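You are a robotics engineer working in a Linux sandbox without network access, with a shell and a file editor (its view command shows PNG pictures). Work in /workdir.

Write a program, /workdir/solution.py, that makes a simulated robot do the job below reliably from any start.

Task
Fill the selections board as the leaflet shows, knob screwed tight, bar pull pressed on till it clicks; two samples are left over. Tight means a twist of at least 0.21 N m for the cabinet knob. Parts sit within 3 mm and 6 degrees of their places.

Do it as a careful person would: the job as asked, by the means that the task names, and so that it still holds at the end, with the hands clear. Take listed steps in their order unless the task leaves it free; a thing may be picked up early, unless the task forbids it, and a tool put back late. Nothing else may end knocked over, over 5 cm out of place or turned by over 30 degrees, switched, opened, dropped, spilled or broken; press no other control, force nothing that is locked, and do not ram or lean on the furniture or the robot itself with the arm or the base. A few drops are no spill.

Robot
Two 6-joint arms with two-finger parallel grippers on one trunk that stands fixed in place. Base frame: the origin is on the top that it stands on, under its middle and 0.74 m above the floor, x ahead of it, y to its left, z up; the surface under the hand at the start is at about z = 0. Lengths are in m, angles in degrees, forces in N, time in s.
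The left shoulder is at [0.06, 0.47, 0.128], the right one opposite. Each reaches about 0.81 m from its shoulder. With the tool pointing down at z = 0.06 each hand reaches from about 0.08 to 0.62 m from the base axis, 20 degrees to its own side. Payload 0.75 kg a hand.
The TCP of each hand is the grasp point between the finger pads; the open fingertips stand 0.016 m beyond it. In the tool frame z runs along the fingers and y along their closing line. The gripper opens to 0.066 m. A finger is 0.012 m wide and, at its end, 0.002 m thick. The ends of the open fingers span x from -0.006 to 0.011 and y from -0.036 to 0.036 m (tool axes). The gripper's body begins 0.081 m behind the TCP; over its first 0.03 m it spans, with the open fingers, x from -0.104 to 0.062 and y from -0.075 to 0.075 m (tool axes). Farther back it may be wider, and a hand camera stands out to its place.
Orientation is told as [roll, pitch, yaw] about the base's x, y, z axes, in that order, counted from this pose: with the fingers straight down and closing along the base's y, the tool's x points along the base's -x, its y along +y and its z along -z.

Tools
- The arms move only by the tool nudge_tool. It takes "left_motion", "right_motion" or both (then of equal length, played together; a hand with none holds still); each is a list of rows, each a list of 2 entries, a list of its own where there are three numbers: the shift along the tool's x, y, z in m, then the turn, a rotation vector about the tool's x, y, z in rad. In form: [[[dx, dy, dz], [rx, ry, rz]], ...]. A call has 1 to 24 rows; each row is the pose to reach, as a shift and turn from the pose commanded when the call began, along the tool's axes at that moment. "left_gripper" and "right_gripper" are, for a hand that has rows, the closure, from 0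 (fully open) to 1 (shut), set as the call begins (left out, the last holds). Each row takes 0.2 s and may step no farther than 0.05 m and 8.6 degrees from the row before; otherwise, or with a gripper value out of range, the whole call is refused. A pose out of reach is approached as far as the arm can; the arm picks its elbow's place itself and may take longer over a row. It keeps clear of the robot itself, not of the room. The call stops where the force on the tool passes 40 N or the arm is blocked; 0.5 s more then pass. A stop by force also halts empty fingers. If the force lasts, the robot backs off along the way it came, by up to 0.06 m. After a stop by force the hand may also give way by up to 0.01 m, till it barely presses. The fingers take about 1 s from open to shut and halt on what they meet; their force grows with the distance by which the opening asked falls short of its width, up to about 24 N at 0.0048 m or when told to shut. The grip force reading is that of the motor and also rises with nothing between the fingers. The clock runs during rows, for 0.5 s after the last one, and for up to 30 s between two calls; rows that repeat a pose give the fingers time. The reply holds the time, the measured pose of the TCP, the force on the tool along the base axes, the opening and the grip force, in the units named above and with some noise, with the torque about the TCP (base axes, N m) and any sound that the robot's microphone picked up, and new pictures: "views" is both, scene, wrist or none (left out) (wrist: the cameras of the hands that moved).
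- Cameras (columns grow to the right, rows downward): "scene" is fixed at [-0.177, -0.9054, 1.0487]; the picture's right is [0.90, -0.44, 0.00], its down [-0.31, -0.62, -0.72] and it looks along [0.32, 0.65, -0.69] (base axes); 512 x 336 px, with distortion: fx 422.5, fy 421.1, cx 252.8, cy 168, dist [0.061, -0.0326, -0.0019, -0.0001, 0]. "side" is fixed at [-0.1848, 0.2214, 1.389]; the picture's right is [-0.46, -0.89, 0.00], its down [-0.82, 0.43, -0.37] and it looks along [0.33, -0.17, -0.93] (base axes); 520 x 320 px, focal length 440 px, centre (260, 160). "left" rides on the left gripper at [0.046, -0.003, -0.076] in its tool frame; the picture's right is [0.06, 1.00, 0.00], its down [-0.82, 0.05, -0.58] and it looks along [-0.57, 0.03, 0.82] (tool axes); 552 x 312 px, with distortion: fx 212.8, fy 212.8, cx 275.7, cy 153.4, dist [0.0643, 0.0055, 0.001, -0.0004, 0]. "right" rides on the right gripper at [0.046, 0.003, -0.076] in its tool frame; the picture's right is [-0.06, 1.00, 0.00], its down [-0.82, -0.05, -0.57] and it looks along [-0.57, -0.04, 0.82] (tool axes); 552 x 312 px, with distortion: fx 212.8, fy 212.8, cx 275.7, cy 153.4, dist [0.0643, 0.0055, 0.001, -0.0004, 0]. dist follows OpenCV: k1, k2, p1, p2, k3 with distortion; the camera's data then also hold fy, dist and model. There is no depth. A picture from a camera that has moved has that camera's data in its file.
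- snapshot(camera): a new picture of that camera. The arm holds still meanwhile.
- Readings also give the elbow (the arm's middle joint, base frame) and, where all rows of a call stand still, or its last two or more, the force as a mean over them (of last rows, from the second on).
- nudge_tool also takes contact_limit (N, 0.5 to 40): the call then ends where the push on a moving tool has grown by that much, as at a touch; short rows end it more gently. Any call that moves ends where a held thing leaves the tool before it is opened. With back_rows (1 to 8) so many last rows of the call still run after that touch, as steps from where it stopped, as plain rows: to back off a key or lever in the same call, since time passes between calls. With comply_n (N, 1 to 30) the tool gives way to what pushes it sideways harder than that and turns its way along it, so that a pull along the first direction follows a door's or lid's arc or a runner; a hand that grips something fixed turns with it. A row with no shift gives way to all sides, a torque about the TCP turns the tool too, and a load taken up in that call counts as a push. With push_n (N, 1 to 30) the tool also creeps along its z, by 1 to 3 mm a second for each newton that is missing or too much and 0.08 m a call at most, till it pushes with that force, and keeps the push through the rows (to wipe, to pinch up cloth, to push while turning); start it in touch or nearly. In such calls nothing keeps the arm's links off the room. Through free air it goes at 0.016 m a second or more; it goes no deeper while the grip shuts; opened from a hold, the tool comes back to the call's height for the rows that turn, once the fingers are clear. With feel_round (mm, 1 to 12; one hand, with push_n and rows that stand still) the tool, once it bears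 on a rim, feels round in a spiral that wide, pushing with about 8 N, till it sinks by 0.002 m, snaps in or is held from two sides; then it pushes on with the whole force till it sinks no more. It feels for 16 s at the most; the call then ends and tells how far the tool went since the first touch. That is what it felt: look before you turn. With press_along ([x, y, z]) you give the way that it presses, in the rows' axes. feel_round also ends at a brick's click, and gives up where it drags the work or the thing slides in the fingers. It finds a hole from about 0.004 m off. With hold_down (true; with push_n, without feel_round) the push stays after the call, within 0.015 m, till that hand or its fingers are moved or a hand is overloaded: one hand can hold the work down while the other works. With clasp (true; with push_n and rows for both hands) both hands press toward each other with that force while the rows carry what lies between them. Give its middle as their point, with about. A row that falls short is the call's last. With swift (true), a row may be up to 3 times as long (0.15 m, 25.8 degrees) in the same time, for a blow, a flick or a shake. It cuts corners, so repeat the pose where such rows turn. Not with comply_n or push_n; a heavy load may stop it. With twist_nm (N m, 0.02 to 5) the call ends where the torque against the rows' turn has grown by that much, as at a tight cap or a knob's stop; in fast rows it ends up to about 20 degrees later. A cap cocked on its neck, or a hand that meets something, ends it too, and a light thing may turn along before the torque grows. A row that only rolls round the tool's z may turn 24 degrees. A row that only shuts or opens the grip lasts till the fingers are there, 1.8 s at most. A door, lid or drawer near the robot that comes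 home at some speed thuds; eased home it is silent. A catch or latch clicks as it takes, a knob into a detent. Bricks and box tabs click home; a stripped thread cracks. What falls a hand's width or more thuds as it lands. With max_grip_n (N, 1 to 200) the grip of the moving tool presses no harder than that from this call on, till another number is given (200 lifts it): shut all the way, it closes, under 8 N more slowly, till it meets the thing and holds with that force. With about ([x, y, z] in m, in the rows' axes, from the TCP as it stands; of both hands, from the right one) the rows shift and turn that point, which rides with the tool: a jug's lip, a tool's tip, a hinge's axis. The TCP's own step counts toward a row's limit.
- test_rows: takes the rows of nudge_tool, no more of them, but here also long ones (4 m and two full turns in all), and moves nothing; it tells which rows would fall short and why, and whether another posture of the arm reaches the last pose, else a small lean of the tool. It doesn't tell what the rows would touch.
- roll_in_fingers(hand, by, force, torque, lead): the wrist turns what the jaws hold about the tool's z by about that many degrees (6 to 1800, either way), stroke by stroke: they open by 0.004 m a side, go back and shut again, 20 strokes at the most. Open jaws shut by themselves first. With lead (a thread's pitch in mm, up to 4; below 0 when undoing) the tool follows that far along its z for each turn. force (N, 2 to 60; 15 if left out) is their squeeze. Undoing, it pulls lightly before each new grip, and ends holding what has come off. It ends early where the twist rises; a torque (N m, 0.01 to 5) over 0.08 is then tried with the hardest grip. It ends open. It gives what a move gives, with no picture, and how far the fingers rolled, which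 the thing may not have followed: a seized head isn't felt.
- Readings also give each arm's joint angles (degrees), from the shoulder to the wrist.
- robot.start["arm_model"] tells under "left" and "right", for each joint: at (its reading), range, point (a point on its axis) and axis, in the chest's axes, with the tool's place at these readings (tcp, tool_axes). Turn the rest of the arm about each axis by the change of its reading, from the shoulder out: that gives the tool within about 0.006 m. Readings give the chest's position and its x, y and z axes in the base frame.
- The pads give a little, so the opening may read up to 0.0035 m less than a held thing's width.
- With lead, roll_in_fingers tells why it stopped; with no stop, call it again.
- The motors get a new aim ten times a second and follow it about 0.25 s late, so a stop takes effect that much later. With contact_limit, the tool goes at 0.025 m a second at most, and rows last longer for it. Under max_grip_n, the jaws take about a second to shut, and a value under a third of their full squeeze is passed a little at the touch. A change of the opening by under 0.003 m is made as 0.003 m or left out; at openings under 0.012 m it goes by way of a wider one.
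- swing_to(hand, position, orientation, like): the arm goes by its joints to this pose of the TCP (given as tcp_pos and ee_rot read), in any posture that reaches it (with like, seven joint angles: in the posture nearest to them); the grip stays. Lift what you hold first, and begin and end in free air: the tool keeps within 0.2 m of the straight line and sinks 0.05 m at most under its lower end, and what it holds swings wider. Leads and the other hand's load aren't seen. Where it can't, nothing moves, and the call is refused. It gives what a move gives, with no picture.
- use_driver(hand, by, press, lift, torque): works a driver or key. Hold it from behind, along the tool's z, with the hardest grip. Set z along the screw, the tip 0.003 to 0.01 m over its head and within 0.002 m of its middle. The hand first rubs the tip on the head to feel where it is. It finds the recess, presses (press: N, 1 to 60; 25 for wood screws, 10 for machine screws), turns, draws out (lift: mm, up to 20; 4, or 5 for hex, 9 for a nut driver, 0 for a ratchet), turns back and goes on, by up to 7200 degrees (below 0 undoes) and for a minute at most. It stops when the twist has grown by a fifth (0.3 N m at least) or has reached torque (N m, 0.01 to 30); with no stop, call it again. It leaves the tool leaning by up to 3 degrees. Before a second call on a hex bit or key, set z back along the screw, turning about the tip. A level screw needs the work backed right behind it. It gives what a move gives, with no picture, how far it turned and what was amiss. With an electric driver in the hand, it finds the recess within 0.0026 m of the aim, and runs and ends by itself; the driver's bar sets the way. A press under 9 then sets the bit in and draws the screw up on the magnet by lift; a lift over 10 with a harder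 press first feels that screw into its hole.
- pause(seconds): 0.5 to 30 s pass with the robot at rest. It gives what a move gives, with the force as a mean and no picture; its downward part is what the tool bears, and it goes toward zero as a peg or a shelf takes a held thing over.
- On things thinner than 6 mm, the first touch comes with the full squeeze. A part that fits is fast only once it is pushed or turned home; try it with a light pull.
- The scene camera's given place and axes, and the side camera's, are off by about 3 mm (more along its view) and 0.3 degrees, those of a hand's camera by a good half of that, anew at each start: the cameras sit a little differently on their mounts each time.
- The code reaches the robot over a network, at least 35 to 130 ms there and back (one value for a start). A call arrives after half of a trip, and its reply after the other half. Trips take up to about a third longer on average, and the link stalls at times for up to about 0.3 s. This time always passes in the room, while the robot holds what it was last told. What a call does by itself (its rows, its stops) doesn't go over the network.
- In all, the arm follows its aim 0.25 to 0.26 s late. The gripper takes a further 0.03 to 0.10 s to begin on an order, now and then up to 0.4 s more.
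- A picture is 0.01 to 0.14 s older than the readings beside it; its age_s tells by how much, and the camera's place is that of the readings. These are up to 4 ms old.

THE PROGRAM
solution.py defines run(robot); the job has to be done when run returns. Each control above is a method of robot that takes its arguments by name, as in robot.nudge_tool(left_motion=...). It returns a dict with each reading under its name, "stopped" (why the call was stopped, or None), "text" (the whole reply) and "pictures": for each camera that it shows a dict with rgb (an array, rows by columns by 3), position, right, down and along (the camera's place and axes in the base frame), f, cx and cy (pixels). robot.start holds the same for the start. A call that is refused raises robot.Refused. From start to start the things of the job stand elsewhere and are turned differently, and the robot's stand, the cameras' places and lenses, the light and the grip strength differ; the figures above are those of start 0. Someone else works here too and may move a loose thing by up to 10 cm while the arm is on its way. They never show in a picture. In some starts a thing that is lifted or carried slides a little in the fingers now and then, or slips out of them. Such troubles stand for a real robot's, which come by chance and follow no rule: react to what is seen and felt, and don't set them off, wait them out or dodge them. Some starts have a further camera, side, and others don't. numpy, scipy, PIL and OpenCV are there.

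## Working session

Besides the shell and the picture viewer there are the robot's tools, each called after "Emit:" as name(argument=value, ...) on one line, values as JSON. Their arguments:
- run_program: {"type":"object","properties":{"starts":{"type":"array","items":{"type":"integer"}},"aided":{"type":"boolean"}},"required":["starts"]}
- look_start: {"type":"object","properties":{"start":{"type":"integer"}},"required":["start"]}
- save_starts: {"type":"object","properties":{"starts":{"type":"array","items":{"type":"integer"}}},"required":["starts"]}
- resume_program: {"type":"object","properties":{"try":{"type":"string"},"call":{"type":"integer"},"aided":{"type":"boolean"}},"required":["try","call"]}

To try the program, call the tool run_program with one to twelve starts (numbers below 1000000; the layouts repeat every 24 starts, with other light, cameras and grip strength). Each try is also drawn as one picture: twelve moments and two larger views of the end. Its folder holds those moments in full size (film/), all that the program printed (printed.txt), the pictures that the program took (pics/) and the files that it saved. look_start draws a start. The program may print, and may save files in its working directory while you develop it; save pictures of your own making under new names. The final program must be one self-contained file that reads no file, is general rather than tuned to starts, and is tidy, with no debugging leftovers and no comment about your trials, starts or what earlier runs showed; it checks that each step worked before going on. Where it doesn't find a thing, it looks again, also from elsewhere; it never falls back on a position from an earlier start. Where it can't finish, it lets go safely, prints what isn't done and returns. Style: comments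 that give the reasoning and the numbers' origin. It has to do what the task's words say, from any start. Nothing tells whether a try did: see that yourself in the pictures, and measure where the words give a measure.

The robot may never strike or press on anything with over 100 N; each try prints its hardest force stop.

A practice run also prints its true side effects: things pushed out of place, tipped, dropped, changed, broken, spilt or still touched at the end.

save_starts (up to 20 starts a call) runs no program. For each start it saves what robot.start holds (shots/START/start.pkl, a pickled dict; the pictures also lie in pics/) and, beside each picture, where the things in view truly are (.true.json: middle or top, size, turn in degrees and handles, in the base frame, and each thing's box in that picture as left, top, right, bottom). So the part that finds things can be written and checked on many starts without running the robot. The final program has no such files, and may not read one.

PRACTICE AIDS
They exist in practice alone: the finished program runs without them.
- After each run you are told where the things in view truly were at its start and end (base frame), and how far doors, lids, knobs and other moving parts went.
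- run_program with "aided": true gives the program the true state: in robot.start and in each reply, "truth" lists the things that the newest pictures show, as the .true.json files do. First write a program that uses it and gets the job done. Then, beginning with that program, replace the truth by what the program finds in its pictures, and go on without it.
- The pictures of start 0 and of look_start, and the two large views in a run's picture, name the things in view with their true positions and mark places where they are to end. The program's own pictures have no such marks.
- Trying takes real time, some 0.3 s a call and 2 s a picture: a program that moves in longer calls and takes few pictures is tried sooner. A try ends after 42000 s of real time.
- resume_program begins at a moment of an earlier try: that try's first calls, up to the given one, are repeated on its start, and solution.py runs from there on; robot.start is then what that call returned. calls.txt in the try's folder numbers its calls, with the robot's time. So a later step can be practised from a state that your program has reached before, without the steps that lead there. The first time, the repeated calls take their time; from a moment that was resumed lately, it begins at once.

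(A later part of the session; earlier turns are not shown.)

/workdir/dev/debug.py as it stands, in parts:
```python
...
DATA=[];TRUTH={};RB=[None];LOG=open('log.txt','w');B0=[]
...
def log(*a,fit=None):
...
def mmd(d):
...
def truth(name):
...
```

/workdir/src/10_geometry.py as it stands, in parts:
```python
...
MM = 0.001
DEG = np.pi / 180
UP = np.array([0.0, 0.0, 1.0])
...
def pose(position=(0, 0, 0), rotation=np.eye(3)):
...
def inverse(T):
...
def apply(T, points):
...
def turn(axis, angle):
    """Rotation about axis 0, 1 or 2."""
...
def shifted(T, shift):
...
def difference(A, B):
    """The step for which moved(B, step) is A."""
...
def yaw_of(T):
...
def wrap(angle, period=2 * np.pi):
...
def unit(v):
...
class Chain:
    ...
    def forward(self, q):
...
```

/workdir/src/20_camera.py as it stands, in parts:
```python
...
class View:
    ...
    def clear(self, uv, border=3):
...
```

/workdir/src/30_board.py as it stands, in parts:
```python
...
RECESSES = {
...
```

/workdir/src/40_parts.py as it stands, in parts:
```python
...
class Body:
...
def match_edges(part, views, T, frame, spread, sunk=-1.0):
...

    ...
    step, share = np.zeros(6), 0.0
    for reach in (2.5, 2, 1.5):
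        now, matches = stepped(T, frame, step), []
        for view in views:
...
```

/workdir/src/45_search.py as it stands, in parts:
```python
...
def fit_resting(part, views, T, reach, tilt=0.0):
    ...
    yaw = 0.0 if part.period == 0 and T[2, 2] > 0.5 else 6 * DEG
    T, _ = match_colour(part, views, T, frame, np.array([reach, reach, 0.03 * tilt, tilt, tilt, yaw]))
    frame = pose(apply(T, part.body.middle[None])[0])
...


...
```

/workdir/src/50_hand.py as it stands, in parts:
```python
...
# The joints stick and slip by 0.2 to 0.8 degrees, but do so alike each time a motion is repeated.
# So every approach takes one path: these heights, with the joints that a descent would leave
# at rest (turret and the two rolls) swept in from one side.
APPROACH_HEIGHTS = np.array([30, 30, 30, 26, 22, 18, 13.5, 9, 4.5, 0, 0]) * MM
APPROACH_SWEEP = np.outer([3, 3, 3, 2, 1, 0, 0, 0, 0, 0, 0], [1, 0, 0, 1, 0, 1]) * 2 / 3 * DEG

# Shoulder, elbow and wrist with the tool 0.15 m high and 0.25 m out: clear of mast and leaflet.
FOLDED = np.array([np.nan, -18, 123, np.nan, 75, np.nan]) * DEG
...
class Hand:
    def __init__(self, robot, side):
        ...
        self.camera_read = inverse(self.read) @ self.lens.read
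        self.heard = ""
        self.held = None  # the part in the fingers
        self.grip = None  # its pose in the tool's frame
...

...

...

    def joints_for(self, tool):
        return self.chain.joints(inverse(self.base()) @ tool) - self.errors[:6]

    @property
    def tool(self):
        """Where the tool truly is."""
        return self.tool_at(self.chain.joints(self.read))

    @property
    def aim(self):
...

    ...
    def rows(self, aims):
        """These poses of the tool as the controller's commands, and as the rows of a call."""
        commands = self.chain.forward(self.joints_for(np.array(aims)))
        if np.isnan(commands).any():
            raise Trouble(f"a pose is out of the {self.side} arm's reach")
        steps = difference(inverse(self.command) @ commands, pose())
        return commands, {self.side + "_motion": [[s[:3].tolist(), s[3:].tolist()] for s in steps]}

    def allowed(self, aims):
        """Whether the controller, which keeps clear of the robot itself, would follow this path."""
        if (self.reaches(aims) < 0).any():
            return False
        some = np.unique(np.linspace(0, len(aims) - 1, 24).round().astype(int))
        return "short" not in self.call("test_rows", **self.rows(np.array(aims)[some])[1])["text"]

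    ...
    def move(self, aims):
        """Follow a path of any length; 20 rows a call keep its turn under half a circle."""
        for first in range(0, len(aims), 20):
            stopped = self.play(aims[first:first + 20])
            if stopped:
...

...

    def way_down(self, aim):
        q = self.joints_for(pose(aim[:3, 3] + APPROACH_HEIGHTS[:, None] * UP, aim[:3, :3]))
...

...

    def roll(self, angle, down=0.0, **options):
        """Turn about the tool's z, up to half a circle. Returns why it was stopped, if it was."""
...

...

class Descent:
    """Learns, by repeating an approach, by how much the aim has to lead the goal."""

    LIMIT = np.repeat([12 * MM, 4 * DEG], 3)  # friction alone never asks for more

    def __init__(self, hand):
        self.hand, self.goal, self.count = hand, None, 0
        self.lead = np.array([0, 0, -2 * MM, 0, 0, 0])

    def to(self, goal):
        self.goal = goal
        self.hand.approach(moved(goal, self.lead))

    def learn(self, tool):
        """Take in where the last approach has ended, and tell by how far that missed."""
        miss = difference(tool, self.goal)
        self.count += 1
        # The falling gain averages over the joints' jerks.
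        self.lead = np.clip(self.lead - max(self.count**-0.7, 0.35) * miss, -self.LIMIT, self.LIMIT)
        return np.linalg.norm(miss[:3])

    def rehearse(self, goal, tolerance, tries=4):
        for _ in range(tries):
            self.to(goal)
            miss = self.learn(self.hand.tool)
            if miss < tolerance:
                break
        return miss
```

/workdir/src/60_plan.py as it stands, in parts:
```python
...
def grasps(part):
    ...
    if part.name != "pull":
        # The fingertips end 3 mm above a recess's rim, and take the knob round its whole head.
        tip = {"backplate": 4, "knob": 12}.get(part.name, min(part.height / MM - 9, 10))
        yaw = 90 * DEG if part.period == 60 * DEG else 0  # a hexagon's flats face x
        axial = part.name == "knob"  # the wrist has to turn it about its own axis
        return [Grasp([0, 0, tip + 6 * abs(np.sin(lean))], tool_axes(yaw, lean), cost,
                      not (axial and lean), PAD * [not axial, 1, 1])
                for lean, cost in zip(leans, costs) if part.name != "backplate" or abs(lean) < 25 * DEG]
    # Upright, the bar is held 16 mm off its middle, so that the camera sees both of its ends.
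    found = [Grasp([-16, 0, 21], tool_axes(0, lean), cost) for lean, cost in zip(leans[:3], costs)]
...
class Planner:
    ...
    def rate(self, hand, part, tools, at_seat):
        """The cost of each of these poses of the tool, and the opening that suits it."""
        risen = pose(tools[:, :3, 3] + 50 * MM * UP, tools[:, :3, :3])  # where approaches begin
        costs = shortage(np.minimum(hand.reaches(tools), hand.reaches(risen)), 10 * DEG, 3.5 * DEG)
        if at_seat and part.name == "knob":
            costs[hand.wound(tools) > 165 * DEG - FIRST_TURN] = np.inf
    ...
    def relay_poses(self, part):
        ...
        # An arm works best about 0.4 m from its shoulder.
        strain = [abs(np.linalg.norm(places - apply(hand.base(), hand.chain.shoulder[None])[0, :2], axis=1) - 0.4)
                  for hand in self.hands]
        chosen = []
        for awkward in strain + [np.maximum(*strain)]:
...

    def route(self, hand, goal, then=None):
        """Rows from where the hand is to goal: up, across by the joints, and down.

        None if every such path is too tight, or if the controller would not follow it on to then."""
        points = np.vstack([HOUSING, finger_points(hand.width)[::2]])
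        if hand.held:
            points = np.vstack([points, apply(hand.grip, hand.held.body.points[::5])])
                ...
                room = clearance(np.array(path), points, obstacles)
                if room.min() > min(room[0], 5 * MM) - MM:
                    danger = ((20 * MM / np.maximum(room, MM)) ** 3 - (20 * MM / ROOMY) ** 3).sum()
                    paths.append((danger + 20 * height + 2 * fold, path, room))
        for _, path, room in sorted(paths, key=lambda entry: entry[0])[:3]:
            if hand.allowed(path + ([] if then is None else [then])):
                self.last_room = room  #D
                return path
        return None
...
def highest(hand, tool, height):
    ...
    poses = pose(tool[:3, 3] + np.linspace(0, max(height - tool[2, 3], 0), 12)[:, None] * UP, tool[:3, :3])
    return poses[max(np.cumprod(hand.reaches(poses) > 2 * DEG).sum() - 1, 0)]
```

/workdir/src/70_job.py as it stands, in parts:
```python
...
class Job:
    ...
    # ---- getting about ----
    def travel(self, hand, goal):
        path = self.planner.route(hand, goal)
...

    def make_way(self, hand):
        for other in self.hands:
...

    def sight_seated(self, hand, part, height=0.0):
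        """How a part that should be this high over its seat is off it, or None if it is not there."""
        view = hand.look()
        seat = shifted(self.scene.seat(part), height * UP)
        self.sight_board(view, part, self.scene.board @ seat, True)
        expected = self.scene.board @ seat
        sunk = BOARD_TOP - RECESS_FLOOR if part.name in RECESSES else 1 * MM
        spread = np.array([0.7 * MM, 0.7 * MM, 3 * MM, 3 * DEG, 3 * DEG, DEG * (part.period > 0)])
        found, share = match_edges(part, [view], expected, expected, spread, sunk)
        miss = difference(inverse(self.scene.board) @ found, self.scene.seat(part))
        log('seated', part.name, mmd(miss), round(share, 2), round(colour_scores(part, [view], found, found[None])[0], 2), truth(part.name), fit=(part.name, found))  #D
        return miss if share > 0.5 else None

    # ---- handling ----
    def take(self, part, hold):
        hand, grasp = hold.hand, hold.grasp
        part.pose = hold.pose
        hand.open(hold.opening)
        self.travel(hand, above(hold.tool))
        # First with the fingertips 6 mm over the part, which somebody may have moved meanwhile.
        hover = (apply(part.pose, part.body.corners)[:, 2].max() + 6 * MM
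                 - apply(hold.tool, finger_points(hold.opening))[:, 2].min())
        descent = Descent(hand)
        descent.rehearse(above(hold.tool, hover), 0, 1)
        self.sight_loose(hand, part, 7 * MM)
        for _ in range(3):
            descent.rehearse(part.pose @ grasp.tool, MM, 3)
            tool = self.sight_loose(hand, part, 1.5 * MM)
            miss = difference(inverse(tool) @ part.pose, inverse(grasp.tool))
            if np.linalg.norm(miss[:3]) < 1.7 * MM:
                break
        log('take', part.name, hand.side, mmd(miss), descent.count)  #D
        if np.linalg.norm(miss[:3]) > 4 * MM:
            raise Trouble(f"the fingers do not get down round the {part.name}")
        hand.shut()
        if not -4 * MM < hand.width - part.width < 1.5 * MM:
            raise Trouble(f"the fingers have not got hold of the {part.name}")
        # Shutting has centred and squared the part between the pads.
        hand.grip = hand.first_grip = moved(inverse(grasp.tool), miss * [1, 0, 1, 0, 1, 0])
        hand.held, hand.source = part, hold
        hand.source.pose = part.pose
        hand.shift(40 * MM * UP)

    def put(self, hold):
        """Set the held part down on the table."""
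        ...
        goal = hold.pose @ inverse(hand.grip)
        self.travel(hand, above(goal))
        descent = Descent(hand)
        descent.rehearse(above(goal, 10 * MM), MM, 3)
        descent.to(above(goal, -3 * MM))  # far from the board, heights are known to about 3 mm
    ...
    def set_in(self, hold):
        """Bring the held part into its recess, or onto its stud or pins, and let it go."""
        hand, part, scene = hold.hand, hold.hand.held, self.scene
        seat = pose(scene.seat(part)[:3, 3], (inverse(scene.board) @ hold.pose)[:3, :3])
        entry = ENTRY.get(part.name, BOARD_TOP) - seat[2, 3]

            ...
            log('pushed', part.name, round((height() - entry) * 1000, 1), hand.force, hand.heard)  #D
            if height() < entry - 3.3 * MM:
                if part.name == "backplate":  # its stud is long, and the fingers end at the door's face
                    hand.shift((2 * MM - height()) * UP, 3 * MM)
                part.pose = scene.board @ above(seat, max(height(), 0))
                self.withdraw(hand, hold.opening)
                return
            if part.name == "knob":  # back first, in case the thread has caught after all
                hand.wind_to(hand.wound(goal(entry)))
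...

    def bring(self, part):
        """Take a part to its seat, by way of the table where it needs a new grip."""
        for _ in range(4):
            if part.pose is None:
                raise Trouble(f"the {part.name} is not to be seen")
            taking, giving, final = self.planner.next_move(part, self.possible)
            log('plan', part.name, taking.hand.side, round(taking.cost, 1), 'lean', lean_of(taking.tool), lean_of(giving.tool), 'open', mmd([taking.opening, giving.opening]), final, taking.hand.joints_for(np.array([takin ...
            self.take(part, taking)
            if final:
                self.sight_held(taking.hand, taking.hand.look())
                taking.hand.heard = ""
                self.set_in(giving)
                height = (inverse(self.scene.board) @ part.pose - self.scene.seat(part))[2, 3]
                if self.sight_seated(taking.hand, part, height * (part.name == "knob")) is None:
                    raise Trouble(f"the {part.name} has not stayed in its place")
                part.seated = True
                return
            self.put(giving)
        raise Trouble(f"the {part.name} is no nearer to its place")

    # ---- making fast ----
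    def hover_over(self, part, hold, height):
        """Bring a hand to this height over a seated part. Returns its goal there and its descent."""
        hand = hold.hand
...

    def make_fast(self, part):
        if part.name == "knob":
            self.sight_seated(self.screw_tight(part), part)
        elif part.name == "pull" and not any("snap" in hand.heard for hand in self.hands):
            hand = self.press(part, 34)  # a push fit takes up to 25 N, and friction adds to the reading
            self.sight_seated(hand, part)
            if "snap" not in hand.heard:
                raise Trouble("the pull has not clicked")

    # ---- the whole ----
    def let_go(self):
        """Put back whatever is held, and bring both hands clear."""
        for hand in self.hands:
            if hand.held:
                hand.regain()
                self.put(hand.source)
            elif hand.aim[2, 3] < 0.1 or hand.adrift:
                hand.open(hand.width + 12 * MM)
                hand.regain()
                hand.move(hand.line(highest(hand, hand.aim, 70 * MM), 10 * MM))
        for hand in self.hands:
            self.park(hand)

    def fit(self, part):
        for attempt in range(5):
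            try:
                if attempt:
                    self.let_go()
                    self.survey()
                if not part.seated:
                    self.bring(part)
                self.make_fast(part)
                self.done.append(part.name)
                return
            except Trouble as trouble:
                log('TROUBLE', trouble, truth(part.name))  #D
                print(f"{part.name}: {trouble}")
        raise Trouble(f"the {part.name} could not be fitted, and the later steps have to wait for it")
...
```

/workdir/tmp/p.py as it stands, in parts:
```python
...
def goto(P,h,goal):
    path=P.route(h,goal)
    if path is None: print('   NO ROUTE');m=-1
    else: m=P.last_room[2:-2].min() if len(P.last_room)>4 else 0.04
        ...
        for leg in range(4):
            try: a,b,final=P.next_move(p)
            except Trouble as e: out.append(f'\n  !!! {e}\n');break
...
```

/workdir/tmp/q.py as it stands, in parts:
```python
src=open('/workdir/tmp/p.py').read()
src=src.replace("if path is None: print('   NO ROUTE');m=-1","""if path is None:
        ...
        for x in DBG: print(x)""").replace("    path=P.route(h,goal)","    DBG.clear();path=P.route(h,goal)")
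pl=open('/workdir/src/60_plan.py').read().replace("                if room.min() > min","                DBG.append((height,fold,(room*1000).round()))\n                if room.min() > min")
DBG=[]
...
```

```bash
cd /workdir && cat dev/load.py && head -60 runs/020_start2/moves.txt | cut -c1-200 | tail -5; grep -n "refused\|short" runs/020_start*/moves.txt | cut -c1-420 | head -8
```

```text
import sys,pickle,time,glob;sys.path.insert(0,'/workdir/dev')
for f in sorted(glob.glob('/workdir/src/[0-8]*.py')): exec(compile(open(f).read(),f,'exec'))
from mont import mont
np.set_printoptions(precision=2,suppress=True,linewidth=200)
def view_of(d):
    v=View.__new__(View);v.__dict__.update({k:d[k] for k in('rgb','read','pose','focal','centre','dist','joints','width')});v.hidden=np.zeros(v.rgb.shape[:2],np.uint8);v.mount=d['mount']
    if 'finger_mask' in globals(): v.hidden=finger_mask(v,d['mount'],d['width'])
    return v
def runs(pat='00[89]'):
    for f in sorted(glob.glob(f'/workdir/runs/{pat}_start*/data.pkl')):
        D=pickle.load(open(f,'rb'));T=[d for d in D if d['tag']=='truth'][0]
        yield f.split('/')[-2],D,T['truth'],T['B']
def short(n): return {'knob backplate':'backplate','cabinet knob':'knob','bar pull':'pull','selections board':'board','selections leaflet':'leaflet'}.get(n,n.split()[0])
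def table_of(V):
    g=np.mgrid[-0.16:0.16:0.01,-0.35:0.35:0.01].reshape(2,-1).T;g=g[(abs(g)>[0.125,0.19]).any(1)];P=np.c_[g,0*g[:,0]];o=[]
    for v in V:
        uv=v.project(P);ok=v.clear(uv)&(unit(v.pose[:3,3]-P)[:,2]>0.6)
        if ok.any(): o.append(sample(v.logs(),uv[ok][None])[0])
    return np.median(np.concatenate(o),0)
def prep(v,tab): read_colours(v,tab);return v
def draw(v,part,T,scale=4,half=(60,45)):
    e=seen_edges(part,v,T);uv=v.project(apply(T,e.points));c=np.clip(uv.mean(0),0,[551,311]).astype(int)
    im=np.pad(v.rgb,((200,200),(200,200),(0,0)))[c[1]+200-half[1]:c[1]+200+half[1],c[0]+200-half[0]:c[0]+200+half[0]]
    im=cv2.resize(np.clip(im*1.25,0,255).astype(np.uint8),None,fx=scale,fy=scale,interpolation=cv2.INTER_CUBIC)
    for p,l,k in zip((uv-c+half+0.5)*scale-0.5,e.labels,v.clear(uv)):
        if k: cv2.circle(im,tuple(int(x) for x in np.round(p*16)),14,(255,0,0) if l else (0,255,0),-1,cv2.LINE_AA,4)
    return im
def true_pose(part,t,B):
    c=np.array(t['centre'])-B
    off=90
    return flat_pose(c[0],c[1],0,(t['yaw']+off)*DEG)@part.rests[-1]
117 174.4 nudge l 2 {'left_gripper': 0.0} [0.5226, 0.4737, 0.0249] [0.7, 0.4, 3.3] 0.066 []
118 175.3 swing l 0 {'hand': 'left', 'position': [0.5214483267765978, 0.47518324241466275, 0.041545449736444515], 'orientation': [0.8111716140573962, -3.2835046700691333, 1.1905751783768492], 'like': 
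119 176.5 nudge l 3 {} [0.5148, 0.4757, 0.0519] [2.6, -0.3, -6.2] 0.066 []
121 179.7 nudge l 12 {} [0.3543, 0.4193, 0.2426] [9.7, -1.3, 2.4] 0.066 []
122 180.8 nudge l 2 {'left_gripper': 0.0} [0.3542, 0.4192, 0.2425] [8.8, -1.1, 2.3] 0.066 []
runs/020_start0/moves.txt:99:195 test_rows ['left hand would fall short: row 20, 21, 22, 23, 24 (row 20: joint 6 at its end (1 is at the shoulder); short by 0.006 m and 143.0 degrees; another posture of the arm reaches the last pose)']
runs/020_start0/moves.txt:100:196 test_rows ['left hand would fall short: row 21, 22, 23, 24 (row 21: joint 6 at its end (1 is at the shoulder); short by 0.006 m and 143.0 degrees; another posture of the arm reaches the last pose)']
runs/020_start0/moves.txt:101:197 test_rows ['left hand would fall short: row 19, 20, 21, 22, 23, 24 (row 19: joint 6 at its end (1 is at the shoulder); short by 0.013 m and 144.0 degrees; another posture of the arm reaches the last pose)']
runs/020_start0/moves.txt:120:231 test_rows ['right hand would fall short: row 19, 20, 21, 22, 23, 24 (row 19: the arm is stretched; short by 0.039 m and 243.0 degrees; another posture of the arm reaches the last pose)']
runs/020_start0/moves.txt:121:232 test_rows ['right hand would fall short: row 19, 20, 21, 22, 23, 24 (row 19: the arm is stretched; short by 0.043 m and 278.0 degrees; another posture of the arm reaches the last pose)']
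runs/020_start0/moves.txt:122:233 test_rows ['right hand would fall short: row 18, 19, 20, 21, 22, 23, 24 (row 18: joint 6 at its end (1 is at the shoulder); short by 0.011 m and 65.0 degrees; another posture of the arm reaches the last pose)']
runs/020_start0/moves.txt:140:265 test_rows ['right hand would fall short: row 14, 15, 16, 17, 18, 19, 20, 21, 22, 23, 24 (row 14: joint 6 at its end (1 is at the shoulder); short by 0.001 m and 159.0 degrees; another posture of the arm reaches the last pose)']
runs/020_start0/moves.txt:141:266 test_rows ['right hand would fall short: row 14, 15, 16, 17, 18, 19, 20, 21, 22, 23, 24 (row 14: joint 6 at its end (1 is at the shoulder); short by 0.001 m and 160.0 degrees; another posture of the arm reaches the last pose)']
```

```bash
cd /workdir && cut -c1-190 runs/020_start2/log.txt | grep -v "  board\|  held\|refused" | head -90
```

```text
18 calibrated left [0.86 0.26 0.46 0.42 0.62 0.5  0.64 0.56] [-295.8   -39.65    1.96]
35 calibrated right [0.62 0.49 0.79 0.47 0.32 0.64 0.88 0.44] [-321.36  -38.13    3.44]
95 survey [162.9  20.6   6.6] oak:[213. 420.   3.]1.7 walnut:[ 40. 243.   1.]1.8 ash:[ 56. 309.   1.]1.6 marble:[-75. 406.   1.]1.7 granite:[-86. 284.  -1.]1.8 teal:[-196. -236.   -3.]1.4 or
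100 plan oak left 0.9 lean 0 0 open [64. 64.] True [  1.  25.  92.  -1.  58.   5.  46.  17. 103.  -1.  55.  49.]
105 loose oak [ 1.8  0.8 -4.2 -0.   0.  -0.4] 1.94
108 loose oak [ 0.2  7.4 -0.3 -0.   0.  -1.2] 1.91
112 loose oak [-0.   4.   0.2 -0.   0.  -1.4] 1.95
116 loose oak [-0.   7.  -0.1 -0.   0.  -1.5] 1.95
116 take oak left [-0.1  7.4  0.  -0.  -0.1  1.7] 9
116 TROUBLE the fingers do not get down round the oak T[213. 441.  10.] y-93.0 t0
180 survey [162.5  20.4   6.7] oak:[215. 440.  -2.]1.9 walnut:[ 41. 243.  -2.]1.9 ash:[ 56. 310.   0.]1.6 marble:[-75. 406.   1.]1.8 granite:[-86. 284.  -1.]1.7 teal:[-197. -236.   -3.]1.4 o
185 plan oak left 0.9 lean 0 0 open [64. 64.] True [ -2.  26.  91.  -1.  57.  -2.  46.  17. 103.  -1.  55.  49.]
190 loose oak [-0.8 -0.8  0.1  0.  -0.   0.1] 1.93
194 loose oak [ 0.9  9.8  0.  -0.   0.  -0.8] 1.82
198 loose oak [-0.2  1.1  0.  -0.   0.   0.4] 1.91
198 take oak left [-0.1  0.6  0.3 -0.1 -0.  -0.3] 7
207  hover [-1.3  1.2 -3.2  0.9 -0.2 -0.1]
209  hover [ 0.2  0.2 -0.5 -0.  -0.  -0.1]
211 pushed oak -6.3 [-2.9  2.8 11.1] 
214 seated oak [-0.3  0.2 -0.5  0.1 -0.3  0.3] 1.0 0.94 T[ 40. 135.  22.] y-90.0 t0
219 plan walnut left 2.6 lean 0 0 open [58. 64.] True [ 33.   8. 121.  -1.  46.  33.  52.  26.  90.  -1.  60.  55.]
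224 loose walnut [-1.9 -0.2  1.1  0.   0.  -0.4] 1.84
228 loose walnut [ 0.2 -0.   0.   0.   0.   0. ] 1.82
230 loose walnut [0.  0.1 0.2 0.  0.  0. ] 1.79
230 take walnut left [-0.3  0.3 -1.   0.1 -0.   0. ] 5
238  hover [-0.4  2.5 -3.9  0.5  0.4 -0.2]
240  hover [-0.  -1.1 -3.9 -0.   0.6  0.2]
242  hover [-0.2  0.3 -2.6  0.1 -0.  -0.3]
244  hover [ 0.1  0.8 -0.   0.2 -0.1 -0. ]
246 pushed walnut -6.9 [ 0.8 -1.4  8.9] 
249 seated walnut [ 1.2  0.2 -0.3  0.6 -0.6  0.4] 0.98 0.67 T[40. 68. 22.] y-90.0 t0
251 plan marble left 1.2 lean -10 -10 open [63. 63.] True [ 16. -16. 149.  -7.  50. -24.  51.  33.  78.   6.  57. 141.]
256 loose marble [-0.5  0.8 -1.   0.   0.   0.2] 1.48
259 loose marble [-0.3  0.   0.   0.   0.   0.2] 1.58
259 take marble left [ 0.7 -0.6 -0.1  0.2 -0.1  0.1] 3
268  hover [ 0.4  2.9 -4.5  1.3  0.2  0.3]
270  hover [-1.6  0.1 -3.8  0.5  0.3 -0.8]
272  hover [-0.1  1.5 -0.5 -0.4 -0.3  0.3]
274  hover [-0.5 -0.5  0.   0.1 -0.1 -0. ]
276 pushed marble -2.0 [ 2.  -0.6 15.4] 
278  hover [-0.4  0.1 -1.8 -0.4  0.2 -0.1]
280  hover [ 1.  -1.3  0.2 -0.2  0.1  0. ]
282  hover [-1.5  0.2 -1.8  0.2  0.1 -0. ]
284  hover [ 0.9  0.4  2.6 -0.6 -0.1  0.1]
286 pushed marble -1.8 [ 2.5 -2.8 14.8] 
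288  hover [ 0.7 -0.5  0.8  0.3 -0.1 -0.1]
290  hover [ 0.4  0.7 -1.4  0.2  0.   0.1]
292  hover [ 0.5 -1.1  1.3 -0.4 -0.   0.4]
294  hover [ 0.1  0.7 -0.2  0.2 -0.1 -0.2]
296 pushed marble -2.7 [ 0.4  0.8 13.5] 
298  hover [-0.5 -0.  -6.  -0.1 -0.1  0.2]
300  hover [-1.3 -0.5  0.2 -0.4  0.1 -0.3]
302  hover [ 0.8 -1.5 -0.3 -0.  -0.1 -0.1]
304  hover [ 0.3 -0.1  2.2 -0.4 -0.1  0.1]
306 pushed marble -6.9 [ 0.6 -2.4  8.3] 
309 seated marble [ 0.5  0.1 -0.7  0.5  0.  -0.5] 0.98 0.59 T[72.  0. 22.] y90.0 t0
314 plan granite left 1.4 lean 0 0 open [63. 63.] True [ 43. -13. 147.  -1.  41.  90.  60.  33.  77.  -1.  65.  63.]
319 loose granite [-0.3  0.6  0.1  0.  -0.  -0.5] 1.8
322 loose granite [-0.  -0.3  0.2  0.  -0.   0.1] 1.73
322 take granite left [ 0.2  0.1 -0.4 -0.2  0.1 -0.2] 3
330  hover [-0.3  2.7 -4.3  0.6  1.5 -0.1]
332  hover [ 0.4  0.1 -1.9  0.1 -1.  -0.2]
334  hover [-1.3 -1.1 -0.5 -0.   1.1 -0.2]
336  hover [ 0.7  0.9 -1.3  0.3 -1.   0.2]
338 pushed granite -7.4 [ 4.3 -7.3 10. ] 
341 seated granite [-0.2 -0.1 -2.3 -0.3  3.5 -0.1] 0.83 0.57 T[ 7.  0. 22.] y-180.0 t0
343 plan teal left 3.3 lean -30 -30 open [60. 60.] True [ 83.  51.  53.  13.  44. 154.  78.  13. 117. -33.  60. -51.]
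348 loose teal [ 0.2  0.1 -0.3  0.   0.   0.1] 1.64
352 loose teal [ 5.2 -6.   0.5  0.   0.  35.7] 1.21
353 !! nudge_tool ['left hand out of reach, approached as far as the arm can: row 4 (row 4: joint 6 at its end (1 is at the shoulder); short by 0.001 m and 3.0 degrees)']
353 TROUBLE the left arm could not follow a path T[-190. -242.    9.] y117.0 t0
356 TROUBLE the left arm finds no clear way T[-190. -242.    9.] y117.0 t0
359 TROUBLE the left arm finds no clear way T[-190. -242.    9.] y117.0 t0
362 TROUBLE the left arm finds no clear way T[-190. -242.    9.] y117.0 t0
365 TROUBLE the left arm finds no clear way T[-190. -242.    9.] y117.0 t0
```

```bash
cd /workdir && cp -r src tmp/src_ctx4 && python3 - <<'E'
import re
def sub(f,a,b,n=1):
    s=open(f).read(); assert s.count(a)>=1,(f,a); 
    if n==1: assert s.count(a)==1,(f,a,s.count(a))
    open(f,'w').write(s.replace(a,b))
H='src/50_hand.py'
sub(H,'''# So every approach takes one path: these heights, with the joints that a descent would leave
# at rest (turret and the two rolls) swept in from one side.
APPROACH_HEIGHTS = np.array([30, 30, 30, 26, 22, 18, 13.5, 9, 4.5, 0, 0]) * MM
APPROACH_SWEEP = np.outer([3, 3, 3, 2, 1, 0, 0, 0, 0, 0, 0], [1, 0, 0, 1, 0, 1]) * 2 / 3 * DEG
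''','''# So every approach takes one path: these heights, with the joints that a descent would leave
# at rest (turret and the two rolls) swept in from one side. The sweep is up to 20 mm wide, and a
# rising tool stays up to 15 mm low, so it has to begin well above the parts' tops.
APPROACH_HEIGHTS = np.array([48, 48, 48, 42, 35, 28, 22.5, 18, 13.5, 9, 4.5, 0, 0]) * MM
APPROACH_SWEEP = np.outer([3, 3, 3, 2, 1] + [0] * 8, [1, 0, 0, 1, 0, 1]) * 2 / 3 * DEG
''')
sub(H,'''        self.heard = ""
        self.held = None  #''','''        self.lead = np.zeros(6)  # by how much its joints' aims have to lead an approach
        self.heard = ""
        self.held = None  #''')
sub(H,'''        return self.chain.joints(inverse(self.base()) @ tool) - self.errors[:6]
''','''        return wrap(self.chain.joints(inverse(self.base()) @ tool) - self.errors[:6])
''')
sub(H,'''        commands = self.chain.forward(self.joints_for(np.array(aims)))
        if np.isnan(commands).any():
            raise Trouble(f"a pose is out of the {self.side} arm's reach")
        steps = difference(inverse(self.command) @ commands, pose())
        return''','''        wanted = self.joints_for(np.array(aims))
        joints = np.clip(wanted, *(self.chain.limits + [0.3 * DEG, -0.3 * DEG]).T)
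        if not (abs(wanted - joints) < 2 * DEG).all():
            raise Trouble(f"a pose is out of the {self.side} arm's reach")
        commands = self.chain.forward(joints)
        steps = difference(inverse(self.command) @ commands, pose())
        for before, step in zip(steps, steps[1:]):  # let a turn run on beyond half a circle
            if np.linalg.norm(step[3:] - before[3:]) > np.pi:
                step[3:] -= 2 * np.pi * unit(step[3:])
        return''')
sub(H,'''        if (self.reaches(aims) < 0).any():
            return False
''','''        if self.reaches(aims).min() < min(self.reaches(self.aim) - DEG, 0):
            return False
''')
sub(H,'''any length; 20 rows a call keep its turn under half a circle."""
        for first in range(0, len(aims), 20):
            stopped = self.play(aims[first:first + 20])''','''any length; 23 rows a call keep its turn under half a circle."""
        for first in range(0, len(aims), 23):
            stopped = self.play(aims[first:first + 23])''')
s=open(H).read()
a=s.index('    def way_down(self, aim):');b=s.index('    def roll(self')
s=s[:a]+'''    def approach(self, goal, lead):
        """Rise, then come down to goal by the one path that all approaches take."""
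        q = self.joints_for(pose(goal[:3, 3] + APPROACH_HEIGHTS[:, None] * UP, goal[:3, :3]))
        if np.isnan(q).any():
            raise Trouble(f"a pose is out of the {self.side} arm's reach")
        down = self.tool_at(q + lead - APPROACH_SWEEP)
        risen = shifted(self.aim, UP * max(down[0, 2, 3] - self.aim[2, 3], 0))
        self.move(self.line(risen, 20 * MM) + [risen] + self.line(down[0], start=risen) + list(down[1:]))

'''+s[b:]
a=s.index('\n\nclass Descent')
s=s[:a].rstrip('\n')+'''


class Descent:
    """Learns, by repeating an approach, by how much the joints' aims have to lead the goal."""

    LIMIT = np.array([1.5, 2, 2, 4, 4, 4]) * DEG  # friction and weight never ask for more

    def __init__(self, hand):
        self.hand, self.lead, self.goal, self.count = hand, hand.lead, None, 0

    def to(self, goal):
        self.goal = goal
        self.hand.approach(goal, self.lead)

    def learn(self, tool):
        """Take in where the last approach has ended, and tell by how far that missed."""
        reached, wanted = self.hand.joints_for(np.array([tool, self.goal]))
        self.count += 1
        # The falling gain averages over the joints' jerks.
        gain = max(self.count**-0.7, 0.35)
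        self.lead = np.clip(self.lead - gain * (reached - wanted), -self.LIMIT, self.LIMIT)
        if self.count == 1:  # a first approach always ends in free air, so it holds for others too
            self.hand.lead = self.hand.lead + 0.6 * (self.lead - self.hand.lead)
        log('   lead', mmd(difference(tool, self.goal)), self.lead / DEG)  #D
        return np.linalg.norm(tool[:3, 3] - self.goal[:3, 3])

    def rehearse(self, goal, tolerance=0.0, tries=1):
        for _ in range(tries):
            self.to(goal)
            if self.learn(self.hand.tool) < tolerance:
                break


'''
open(H,'w').write(s)

P='src/60_plan.py'
sub(P,'''tools[:, :3, 3] + 50 * MM * UP, tools[:, :3, :3])  # where approaches begin
        costs = shortage(np.minimum(hand.reaches(tools), hand.reaches(risen)), 10 * DEG, 3.5 * DEG)
''','''tools[:, :3, 3] + 65 * MM * UP, tools[:, :3, :3])  # where approaches begin
        costs = shortage(np.minimum(hand.reaches(tools), hand.reaches(risen)), 10 * DEG, 3.5 * DEG)
        # Far out, a jerk of the shoulder moves the tool by 4 mm; a wound wrist makes for long ways.
        far = np.linalg.norm(tools[:, :2, 3] - hand.shoulder[:2], axis=1)
        costs += (np.maximum(far - 0.5, 0) / 0.08) ** 2 + 0.3 * np.nan_to_num(hand.wound(tools) / np.pi) ** 2
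''')
sub(P,'''        strain = [abs(np.linalg.norm(places - apply(hand.base(), hand.chain.shoulder[None])[0, :2], axis=1) - 0.4)
                  for hand in self.hands]
''','''        strain = [abs(np.linalg.norm(places - hand.shoulder[:2], axis=1) - 0.4) for hand in self.hands]
''')
sub(H,'''    @property
    def tool(self):''','''    @property
    def shoulder(self):
        return apply(self.base(), self.chain.shoulder[None])[0]

    @property
    def tool(self):''')
sub(P,'''    def route(self, hand, goal, then=None):''','''    def route(self, hand, goal, then=None, must=False):''')
sub(P,'''would not follow it on to then."""''','''would not follow it on to then.
        With must, the least tight one will do."""''')
sub(P,'''                if room.min() > min(room[0], 5 * MM) - MM:''','''                if must or room.min() > min(room[0], 5 * MM) - MM:''')
sub(P,'''key=lambda entry: entry[0])[:3]:''','''key=lambda entry: entry[0])[:None if must else 3]:''')
sub(P,'''    return poses[max(np.cumprod(hand.reaches(poses) > 2 * DEG).sum() - 1, 0)]''','''    margins = hand.reaches(poses)
    return poses[np.cumprod(margins > min(2 * DEG, margins[0] - 0.5 * DEG)).sum() - 1]''')
sub(P,'''        # The fingertips end 3 mm above a recess's rim, and take the knob round its whole head.
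''','''        # The fingertips end 3 mm above a recess's rim, and take the knob round its whole head.
        # A slab is held 20 mm off its middle, so that the camera sees both of its ends.
        along = -20 * (part.period == np.pi)
''')
sub(P,'''        return [Grasp([0, 0, tip + 6''','''        return [Grasp([along, 0, tip + 6''')
sub(P,'''16 mm off its middle, so that the camera sees both of its ends.''','''off its middle for the same reason.''')
sub(P,"the bar is held off","the bar is held off")

S='src/45_search.py'
sub(S,'''np.array([reach, reach, 0.03 * tilt, tilt, tilt, yaw]))''','''np.array([reach, reach, 1.5 * MM + 0.02 * tilt, tilt, tilt, yaw]))''')
sub('src/40_parts.py','''    for reach in (2.5, 2, 1.5):
        now''','''    for reach in (3, 2.5, 2, 1.5):
        now''')
E
grep -n "period == \|180 \* DEG" src/*.py; python3 -c "
import numpy as np;print(180*(np.pi/180)==np.pi)"
```

```text
src/40_parts.py:161:    parts = ([Part(name, name, slab, 180 * DEG, 46 * MM) for name in ("oak", "walnut", "ash")]
src/40_parts.py:166:                Part("pull", "brass", pull, 180 * DEG, 13 * MM, (pose(), on_its_side))])
src/45_search.py:103:    yaw = 0.0 if part.period == 0 and T[2, 2] > 0.5 else 6 * DEG
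src/60_plan.py:73:        along = -20 * (part.period == np.pi)
src/60_plan.py:75:        yaw = 90 * DEG if part.period == 60 * DEG else 0  # a hexagon's flats face x
True
```

```bash
cd /workdir && python3 - <<'E'
def sub(f,a,b,n=1):
    s=open(f).read(); assert s.count(a)>=1,(f,a); 
    if n==1: assert s.count(a)==1,(f,a,s.count(a))
    open(f,'w').write(s.replace(a,b))
def between(f,a,b,new):
    s=open(f).read();i=s.index(a);j=s.index(b,i);open(f,'w').write(s[:i]+new+s[j:])
P='src/60_plan.py';J='src/70_job.py'
sub(P,"-20 * (part.period == np.pi)","-20 * (part.period == 180 * DEG)")
sub(P,'''        points = np.vstack([HOUSING, finger_points(hand.width)[::2]])
''','''        if hand.reaches(goal) < 0:
            return None
        points = np.vstack([HOUSING, finger_points(hand.width)[::2]])
''')
sub(P,'''                    paths.append((danger + 20 * height + 2 * fold, path, room))
        for _, path, room in sorted''','''                    paths.append((danger + 20 * height + 2 * fold, path))
        for _, path in sorted''')
sub(P,'''                self.last_room = room  #D
''','''                self.last_room = clearance(np.array(path), points, obstacles)  #D
''')
between(J,'    def travel(self','    def make_way','''    def travel(self, hand, goal, must=False):
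        path = self.planner.route(hand, goal) or must and self.planner.route(hand, goal, must=True)
        if not path:
            raise Trouble(f"the {hand.side} arm finds no clear way")
        hand.move(path)

    def park(self, hand):
        if np.linalg.norm(difference(station(hand, *PARK), hand.aim)) > 0.01:
            self.travel(hand, station(hand, *PARK), True)

''')
between(J,'    def sight_seated','    # ---- handling','''    def sight_seated(self, hand, part, height=0.0):
        """Whether a part that the hand has just left is at its seat, or this high over it.

        One look cannot tell a part that is high from one that is near, so it takes two."""
        scene, seat = self.scene, above(self.scene.seat(part), height)
        views, start = [], hand.aim
        for aside in np.array([[0, 0, 0], [70, 0, -15], [25, 60, -15], [25, -60, -15]]) * MM:
            if views:
                path = self.planner.route(hand, start @ pose(aside))
                if path is None:
                    continue
                hand.move(path)
            view = hand.look()
            self.sight_board(view, part, scene.board @ seat, True)
            view.pose = inverse(scene.board) @ view.pose
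            views.append(view)
            log('  at', fit=(part.name, scene.board @ seat)); DATA[-1]['in_board'] = view.pose  #D
            if len(views) == 2:
                break
        seat = pose(seat[:3, 3], turn(2, yaw_of(seat)))
        sunk = BOARD_TOP - RECESS_FLOOR if part.name in RECESSES else 1 * MM
        spread = np.array([1.5 * MM, 1.5 * MM, 3 * MM, 4 * DEG, 4 * DEG, DEG * (part.period > 0)])
        fits = []
        for guess in (seat, match_colour(part, views, above(seat, 2 * MM), seat, spread)[0]):
            found, share = match_edges(part, views, guess, guess, spread, sunk)
            fits.append((share + colour_scores(part, views, found, found[None])[0], found))
            log('  fit', mmd(difference(found, seat)), round(share, 2), round(fits[-1][0], 2))  #D
        score, found = max(fits, key=lambda fit: fit[0])
        off = apply(found, part.body.corners) - apply(seat, part.body.corners)
        log('seated', part.name, mmd(difference(found, seat)), round(score, 2), 'rise', round(off[:, 2].max() * 1000, 1), truth(part.name), fit=(part.name, scene.board @ found))  #D
        if score < FOUND:
            raise Trouble(f"the {part.name} has not stayed at its place")
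        part.pose = scene.board @ found
        # A part that has caught on a recess's rim is 6 mm high there.
        return off[:, 2].max() < 3.5 * MM and np.linalg.norm(off.mean(axis=0)[:2]) < 2.5 * MM

''')
sub(J,'''        seat = pose(seat[:3, 3], turn(2, yaw_of(seat)))
''','')
between(J,'    def take(self','        hand.shut()\n        if not -4','''    def take(self, part, hold):
        """Pick a part up. Tells False if it lies so differently that the plan no longer holds."""
        hand, grasp = hold.hand, hold.grasp
        part.pose = hold.pose
        hand.open(hold.opening)
        self.travel(hand, above(hold.tool))
        # First with the fingertips 6 mm over the part, which somebody may have moved meanwhile.
        hover = (apply(part.pose, part.body.corners)[:, 2].max() + 6 * MM
                 - apply(hold.tool, finger_points(hold.opening))[:, 2].min())
        descent = Descent(hand)
        descent.rehearse(above(hold.tool, hover + 4 * MM))
        self.sight_loose(hand, part, 7 * MM)
        change = difference(part.pose, hold.pose)
        if np.linalg.norm(change[:2]) > 8 * MM or np.linalg.norm(change[3:]) > 8 * DEG:
            hand.shift(45 * MM * UP)
            return False
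        descent.rehearse(above(part.pose @ grasp.tool, hover), 1.5 * MM, 3)
        for _ in range(4):
            descent.rehearse(part.pose @ grasp.tool)
            tool = self.sight_loose(hand, part, 1.5 * MM)
            miss = difference(inverse(tool) @ part.pose, inverse(grasp.tool))
            if np.linalg.norm(miss[:3]) < 1.8 * MM:
                break
        log('take', part.name, hand.side, mmd(miss), descent.count)  #D
        if np.linalg.norm(miss[:3]) > 4 * MM:
            raise Trouble(f"the fingers do not get down round the {part.name}")
''')
sub(J,'''        hand.source.pose = part.pose
        hand.shift(40 * MM * UP)
''','''        hand.source.pose = part.pose
        hand.shift(45 * MM * UP)
        return True
''')
sub(J,'''        self.travel(hand, above(goal))
        descent = Descent(hand)
        descent.rehearse(above(goal, 10 * MM), MM, 3)''','''        self.travel(hand, above(goal))
        descent = Descent(hand)
        descent.rehearse(above(goal, 12 * MM), MM, 3)''')
sub(J,'''        descent = Descent(hand)
        for offset in np.array(OFFSETS) * MM:''','''        descent = Descent(hand)
        descent.rehearse(goal(entry + 8 * MM))
        for offset in np.array(OFFSETS) * MM:''')
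sub(J,'''            if height() < entry - 3.3 * MM:
''','''            # Pressed on a rim, the arm's give alone reads as up to 3 mm.
            if height() < entry - (3.3 if part.name == "knob" else 4.5) * MM:
''')
between(J,'    def bring(self','    # ---- making fast','''    def bring(self, part):
        """Take a part to its seat, by way of the table where it needs a new grip."""
        for _ in range(6):
            if part.pose is None:
                raise Trouble(f"the {part.name} is not to be seen")
            taking, giving, final = self.planner.next_move(part, self.possible)
            hand = taking.hand
            log('plan', part.name, taking.hand.side, round(taking.cost, 1), 'lean', lean_of(taking.tool), lean_of(giving.tool), 'open', mmd([taking.opening, giving.opening]), final, taking.hand.joints_for(np.array([taking.tool, giving.tool])).ravel() // DEG)  #D
            if not self.take(part, taking):
                continue
            if not final:
                self.put(giving)
                continue
            self.sight_held(hand, hand.look())
            hand.heard = ""
            height = self.set_in(giving)
            # The knob and the pull stay high until they are made fast.
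            if self.sight_seated(hand, part, height * (part.name in ("knob", "pull"))):
                part.seated = True
                return
        raise Trouble(f"the {part.name} is no nearer to its place")

''')
sub(J,'''and let it go."""
        hand, part, scene''','''and let it go.

        Returns how high over its seat it was left."""
        hand, part, scene''')
sub(J,'''                part.pose = scene.board @ above(seat, max(height(), 0))
                self.withdraw(hand, hold.opening)
                return
''','''                left = max(height(), 0)
                part.pose = scene.board @ above(seat, left)
                self.withdraw(hand, hold.opening)
                return left
''')
between(J,'    def make_fast','    def fit(self','''    def make_fast(self, part):
        if part.name == "knob":
            if not self.sight_seated(self.screw_tight(part), part):
                raise Trouble("the knob is tight but not down on its backplate")
        elif part.name == "pull" and not any("snap" in hand.heard for hand in self.hands):
            hand = self.press(part, 34)  # a push fit takes up to 25 N, and friction adds to the reading
            if "snap" not in hand.heard:
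                raise Trouble("the pull has not clicked")
            if not self.sight_seated(hand, part):
                raise Trouble("the pull has clicked but does not sit right")

    # ---- the whole ----
    def let_go(self):
        """Put back whatever is held, and bring both hands clear."""
        for hand in self.hands:
            if hand.held:
                hand.regain()
                try:
                    self.put(hand.source)
                except Trouble:
                    self.set_down(hand)
            elif hand.aim[2, 3] < 0.1 or hand.adrift:
                hand.open(hand.width + 12 * MM)
                hand.regain()
                hand.move(hand.line(highest(hand, hand.aim, max(hand.aim[2, 3] + 30 * MM, 70 * MM)), 10 * MM))
        for hand in self.hands:
            self.park(hand)

    def set_down(self, hand):
        """As a last resort, lower what is held till it touches something, and leave it there."""
        while hand.held and (hand.tool @ hand.grip)[2, 3] > 0:
            if hand.play(hand.line(above(hand.aim, -15 * MM), 3 * MM), contact_limit=12):
                hand.adrift = True
                break
        self.withdraw(hand, hand.width + 12 * MM)

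''')
E
sed -i 's/a,b,final=P.next_move(p)/a,b,final=P.next_move(p,lambda h:True)/' tmp/p.py
(THR=3.5 python3 tmp/p.py 0 1 2 3 4 5 6 7 8 9 10 11 > tmp/p1.txt & THR=3.5 python3 tmp/p.py 12 13 14 15 16 17 18 19 20 21 22 23 > tmp/p2.txt; wait); cat tmp/p1.txt tmp/p2.txt | cut -c1-420
```

```text
0 6 teal:r c4.1 l-20 o9; pull:r c5.8 l-36 o9 ->[ 132. -320.]
   NO ROUTE
1 6 orange:r c1.6 l-10 o9 room-1000,24; pull:r c5.8 l-36 o9 ->[ 180. -296.]
2 7 teal:r c4.5 l0 o9 ->[-180.  -32.]; pull:r c5.8 l-36 o9 ->[ 132. -416.]
3 6 teal:r c4.1 l-20 o9; yellow:r c5.7 l-20 o9; pull:r c5.9 l-36 o9 ->[ 156. -416.]
4 6 teal:r c4.1 l-20 o9; pull:r c5.8 l-36 o9 ->[ 132. -320.]
5 8 teal:r c4.2 l-20 o9; pull:r c10.1 l-10 o9 ->[ 156. -432.]; pull:r c5.8 l-36 o9 ->[ 156. -416.]
6 7 teal:r c4.1 l-20 o9; pull:r c5.9 l-36 o9 ->[ 132. -320.]
7 7 teal:r c4.5 l-20 o9; knob:r c6.1 l-10 o9 ->[ 108. -272.]; pull:r c6.0 l-36 o9 ->[ 132. -320.]
8 7 teal:r c4.2 l-20 o9; pull:r c5.8 l-36 o9 ->[ 156. -416.]
9 7 teal:r c3.6 l-20 o9; yellow:r c4.5 l-20 o9; pull:r c5.8 l-36 o9 ->[ 180. -320.]
10 6 teal:r c4.1 l-20 o9; pull:r c8.8 l-36 o9 ->[ 132. -320.]
11 6 teal:r c4.1 l-20 o9; pull:r c5.8 l-36 o9 ->[ 132. -320.]
12 7 teal:r c4.1 l-20 o9; pull:r c9.4 l0 o9 ->[ 124. -306.]; pull:r c5.8 l-36 o9 ->[ 132. -320.]
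13 6 teal:r c4.1 l-20 o9; pull:r c5.8 l-36 o9 ->[ 156. -416.]
14 6 teal:r c4.1 l-20 o9; pull:r c5.8 l-36 o9 ->[ 156. -416.]
15 8 teal:r c5.5 l-10 o9 ->[-156.  -32.] room36,12; knob:r c5.0 l-10 o9 ->[ 180. -368.]; pull:r c5.8 l-36 o9 ->[ 180. -368.]
16 7 teal:r c4.1 l-20 o9; pull:r c5.8 l-36 o9 ->[ 156. -416.]
   NO ROUTE
17 9 teal:r c5.8 l-10 o9 ->[-180. -128.]; teal:l c1.9 l0 o9 room21,-1000; pull:r c9.3 l0 o9 ->[ 204. -432.]; pull:r c5.8 l-36 o9 ->[ 204. -416.]
18 8 teal:r c5.5 l-10 o9 ->[-156.  -32.]; pull:r c9.4 l0 o9 ->[ 172. -354.]; pull:r c5.8 l-36 o9 ->[ 180. -368.]
19 7 teal:r c4.1 l-20 o9; pull:r c9.4 l0 o9 ->[ 156. -432.]; pull:r c5.8 l-36 o9 ->[ 156. -416.]
20 7 teal:l c2.6 l-10 o9 room22,6; pull:r c5.8 l-36 o9 ->[ 156. -416.]
21 8 teal:r c6.2 l0 o9 ->[-180. -152.]; teal:l c2.5 l-10 o9 room24,7; pull:r c5.8 l-36 o9 ->[ 204. -416.]
22 6 marble:l c4.0 l-20 o9; pull:r c9.4 l0 o9 ->[ 156. -432.]; pull:r c5.8 l-36 o9 ->[ 132. -296.]
23 6 teal:r c4.2 l-20 o9; pull:r c6.0 l-36 o9 ->[ 156. -416.]
```

```bash
cd /workdir && cat > tmp/p3.py <<'E'
src=open('/workdir/tmp/p.py').read()
src=src.replace("if path is None: print('   NO ROUTE');m=-1","""if path is None:
        print('   NO ROUTE',h.side,h.joints_for(np.array([h.aim,goal]))/DEG,h.aim[:3,3],goal[:3,3],h.reaches(np.array([h.aim,goal]))/DEG);m=-1
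        pts=np.vstack([HOUSING, finger_points(h.width)[::2]]);obs=P.scene.obstacles(h.held)
        if h.held: pts=np.vstack([pts,apply(h.grip,h.held.body.points[::5])])
        for height in (.07,.14):
          a,b=(highest(h,T,height) for T in (h.aim,goal))
          for fold in (0,.5,1):
            path=h.line(a,.015)+h.arc(b,a,fold)+[b]+h.line(goal,.015,b)
            print(height,fold,(clearance(np.array(path),pts,obs)*1000).round().astype(int).tolist(),(h.reaches(path)/DEG).min())""")
exec(src)
E
python3 tmp/p3.py 1 17 | cut -c1-260
```

```text
   NO ROUTE right [[  80.12   39.25   59.7    -7.94   74.73 -128.21]
 [  87.1     5.    117.18   10.71   53.11  115.01]] [-0.07  0.13  0.08] [-0.21 -0.05  0.07] [30.75 38.11]
0.07 0 [33, 33, 33, 27, 23, 15, 6, -3, -15, -20, -17, -8, -5, -4, 0, 2, 0, 1, 0, -1, -4, -5, -5, -8, -10, -11, -11, -13, -15, -15, -16, -19, -19, -15, -9, -1, 8, 18, 20, 20, 20] 30.745907733419237
0.07 0.5 [33, 33, 21, 3, -4, -5, -5, -3, -2, 0, 2, 6, 8, 9, 9, 7, 6, 2, -2, -5, -14, -16, -13, -4, 6, 12, 20, 28, 32, 37, 40, 40, 40, 40, 40, 40, 36, 27, 22, 22, 23, 26, 24, 20, 20, 20] 30.745907733419237
0.07 1 [33, 33, 21, 3, -10, 5, 26, 40, 40, 40, 40, 40, 40, 40, 40, 40, 40, 40, 40, 40, 40, 40, 40, 40, 40, 40, 40, 40, 40, 40, 40, 40, 40, 40, 40, 40, 40, 40, 40, 40, 40, 40, 40, 40, 40, 40, 40, 40, 40, 40, 40, 40, 40, 40, 40, 40, 36, 25, 20, 20, 20] 30.745907
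0.14 0 [36, 36, 36, 36, 36, 36, 34, 29, 24, 17, 9, 1, -12, -19, -18, -10, -4, -3, 0, 3, 1, 1, 1, 0, -2, -4, -4, -7, -9, -10, -10, -13, -15, -15, -15, -19, -19, -17, -10, -3, 6, 15, 20, 20, 20, 20, 20, 20, 20] 30.627733532263072
0.14 0.5 [36, 36, 36, 36, 36, 36, 17, -2, -4, -5, -4, -3, -1, 2, 2, 7, 8, 10, 8, 7, 4, 1, -3, -9, -14, -14, -8, 2, 10, 17, 26, 32, 36, 40, 40, 40, 40, 40, 40, 40, 34, 26, 24, 25, 27, 30, 20, 20, 20, 20, 20, 20, 20] 30.627733532263072
0.14 1 [36, 36, 36, 36, 36, 36, 19, -2, -9, 11, 36, 40, 40, 40, 40, 40, 40, 40, 40, 40, 40, 40, 40, 40, 40, 40, 40, 40, 40, 40, 40, 40, 40, 40, 40, 40, 40, 40, 40, 40, 40, 40, 40, 40, 40, 40, 40, 40, 40, 40, 40, 40, 40, 40, 40, 40, 40, 40, 40, 32, 20, 20, 20, 
1 7 orange:r c1.6 l-10 o9 room-1000,24; pull:r c5.8 l-36 o9 ->[ 180. -296.]
   NO ROUTE left [[ 88.28  47.81  46.14   0.    86.05  28.28]
 [ 67.38   0.34 119.45   0.    60.21 -82.62]] [-0.18 -0.13  0.06] [-0.07  0.13  0.08] [22.19 45.21]
0.07 0 [21, 21, 10, -5, 4, 25, 35, 39, 30, 22, 38, 35, 32, 32, 32, 32, 32] 22.294246402224605
0.07 0.5 [21, 21, 1, -22, -23, -22, -6, 4, 8, 7, 7, 21, 40, 40, 40, 40, 40, 39, 32, 32, 32] 22.294246402224605
0.07 1 [21, 21, 1, -22, -26, -30, -25, -10, 6, 22, 38, 40, 40, 40, 40, 40, 40, 40, 40, 40, 40, 40, 40, 40, 40, 40, 40, 33, 32, 32, 32] 22.294246402224605
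0.14 0 [21, 21, 21, 21, 21, 21, 21, 12, -1, 5, 26, 38, 40, 32, 23, 36, 40, 40, 40, 40, 40, 40, 40, 40, 35, 32] 7.747872899475186
0.14 0.5 [21, 21, 21, 21, 21, 21, 21, -1, -26, -33, -12, 1, 8, 9, 6, 14, 34, 40, 40, 40, 40, 40, 40, 40, 40, 40, 40, 35, 32] 7.747872899475186
0.14 1 [21, 21, 21, 21, 21, 21, 21, -1, -26, -28, -30, -17, -3, 10, 25, 39, 40, 40, 40, 40, 40, 40, 40, 40, 40, 40, 40, 40, 40, 40, 40, 40, 40, 40, 40, 40, 35, 32] 7.747872899475186
17 8 teal:r c5.8 l-10 o9 ->[-180. -128.]; teal:l c1.9 l0 o9 room21,-1000; pull:r c9.3 l0 o9 ->[ 204. -432.]; pull:r c5.8 l-36 o9 ->[ 204. -416.]
```

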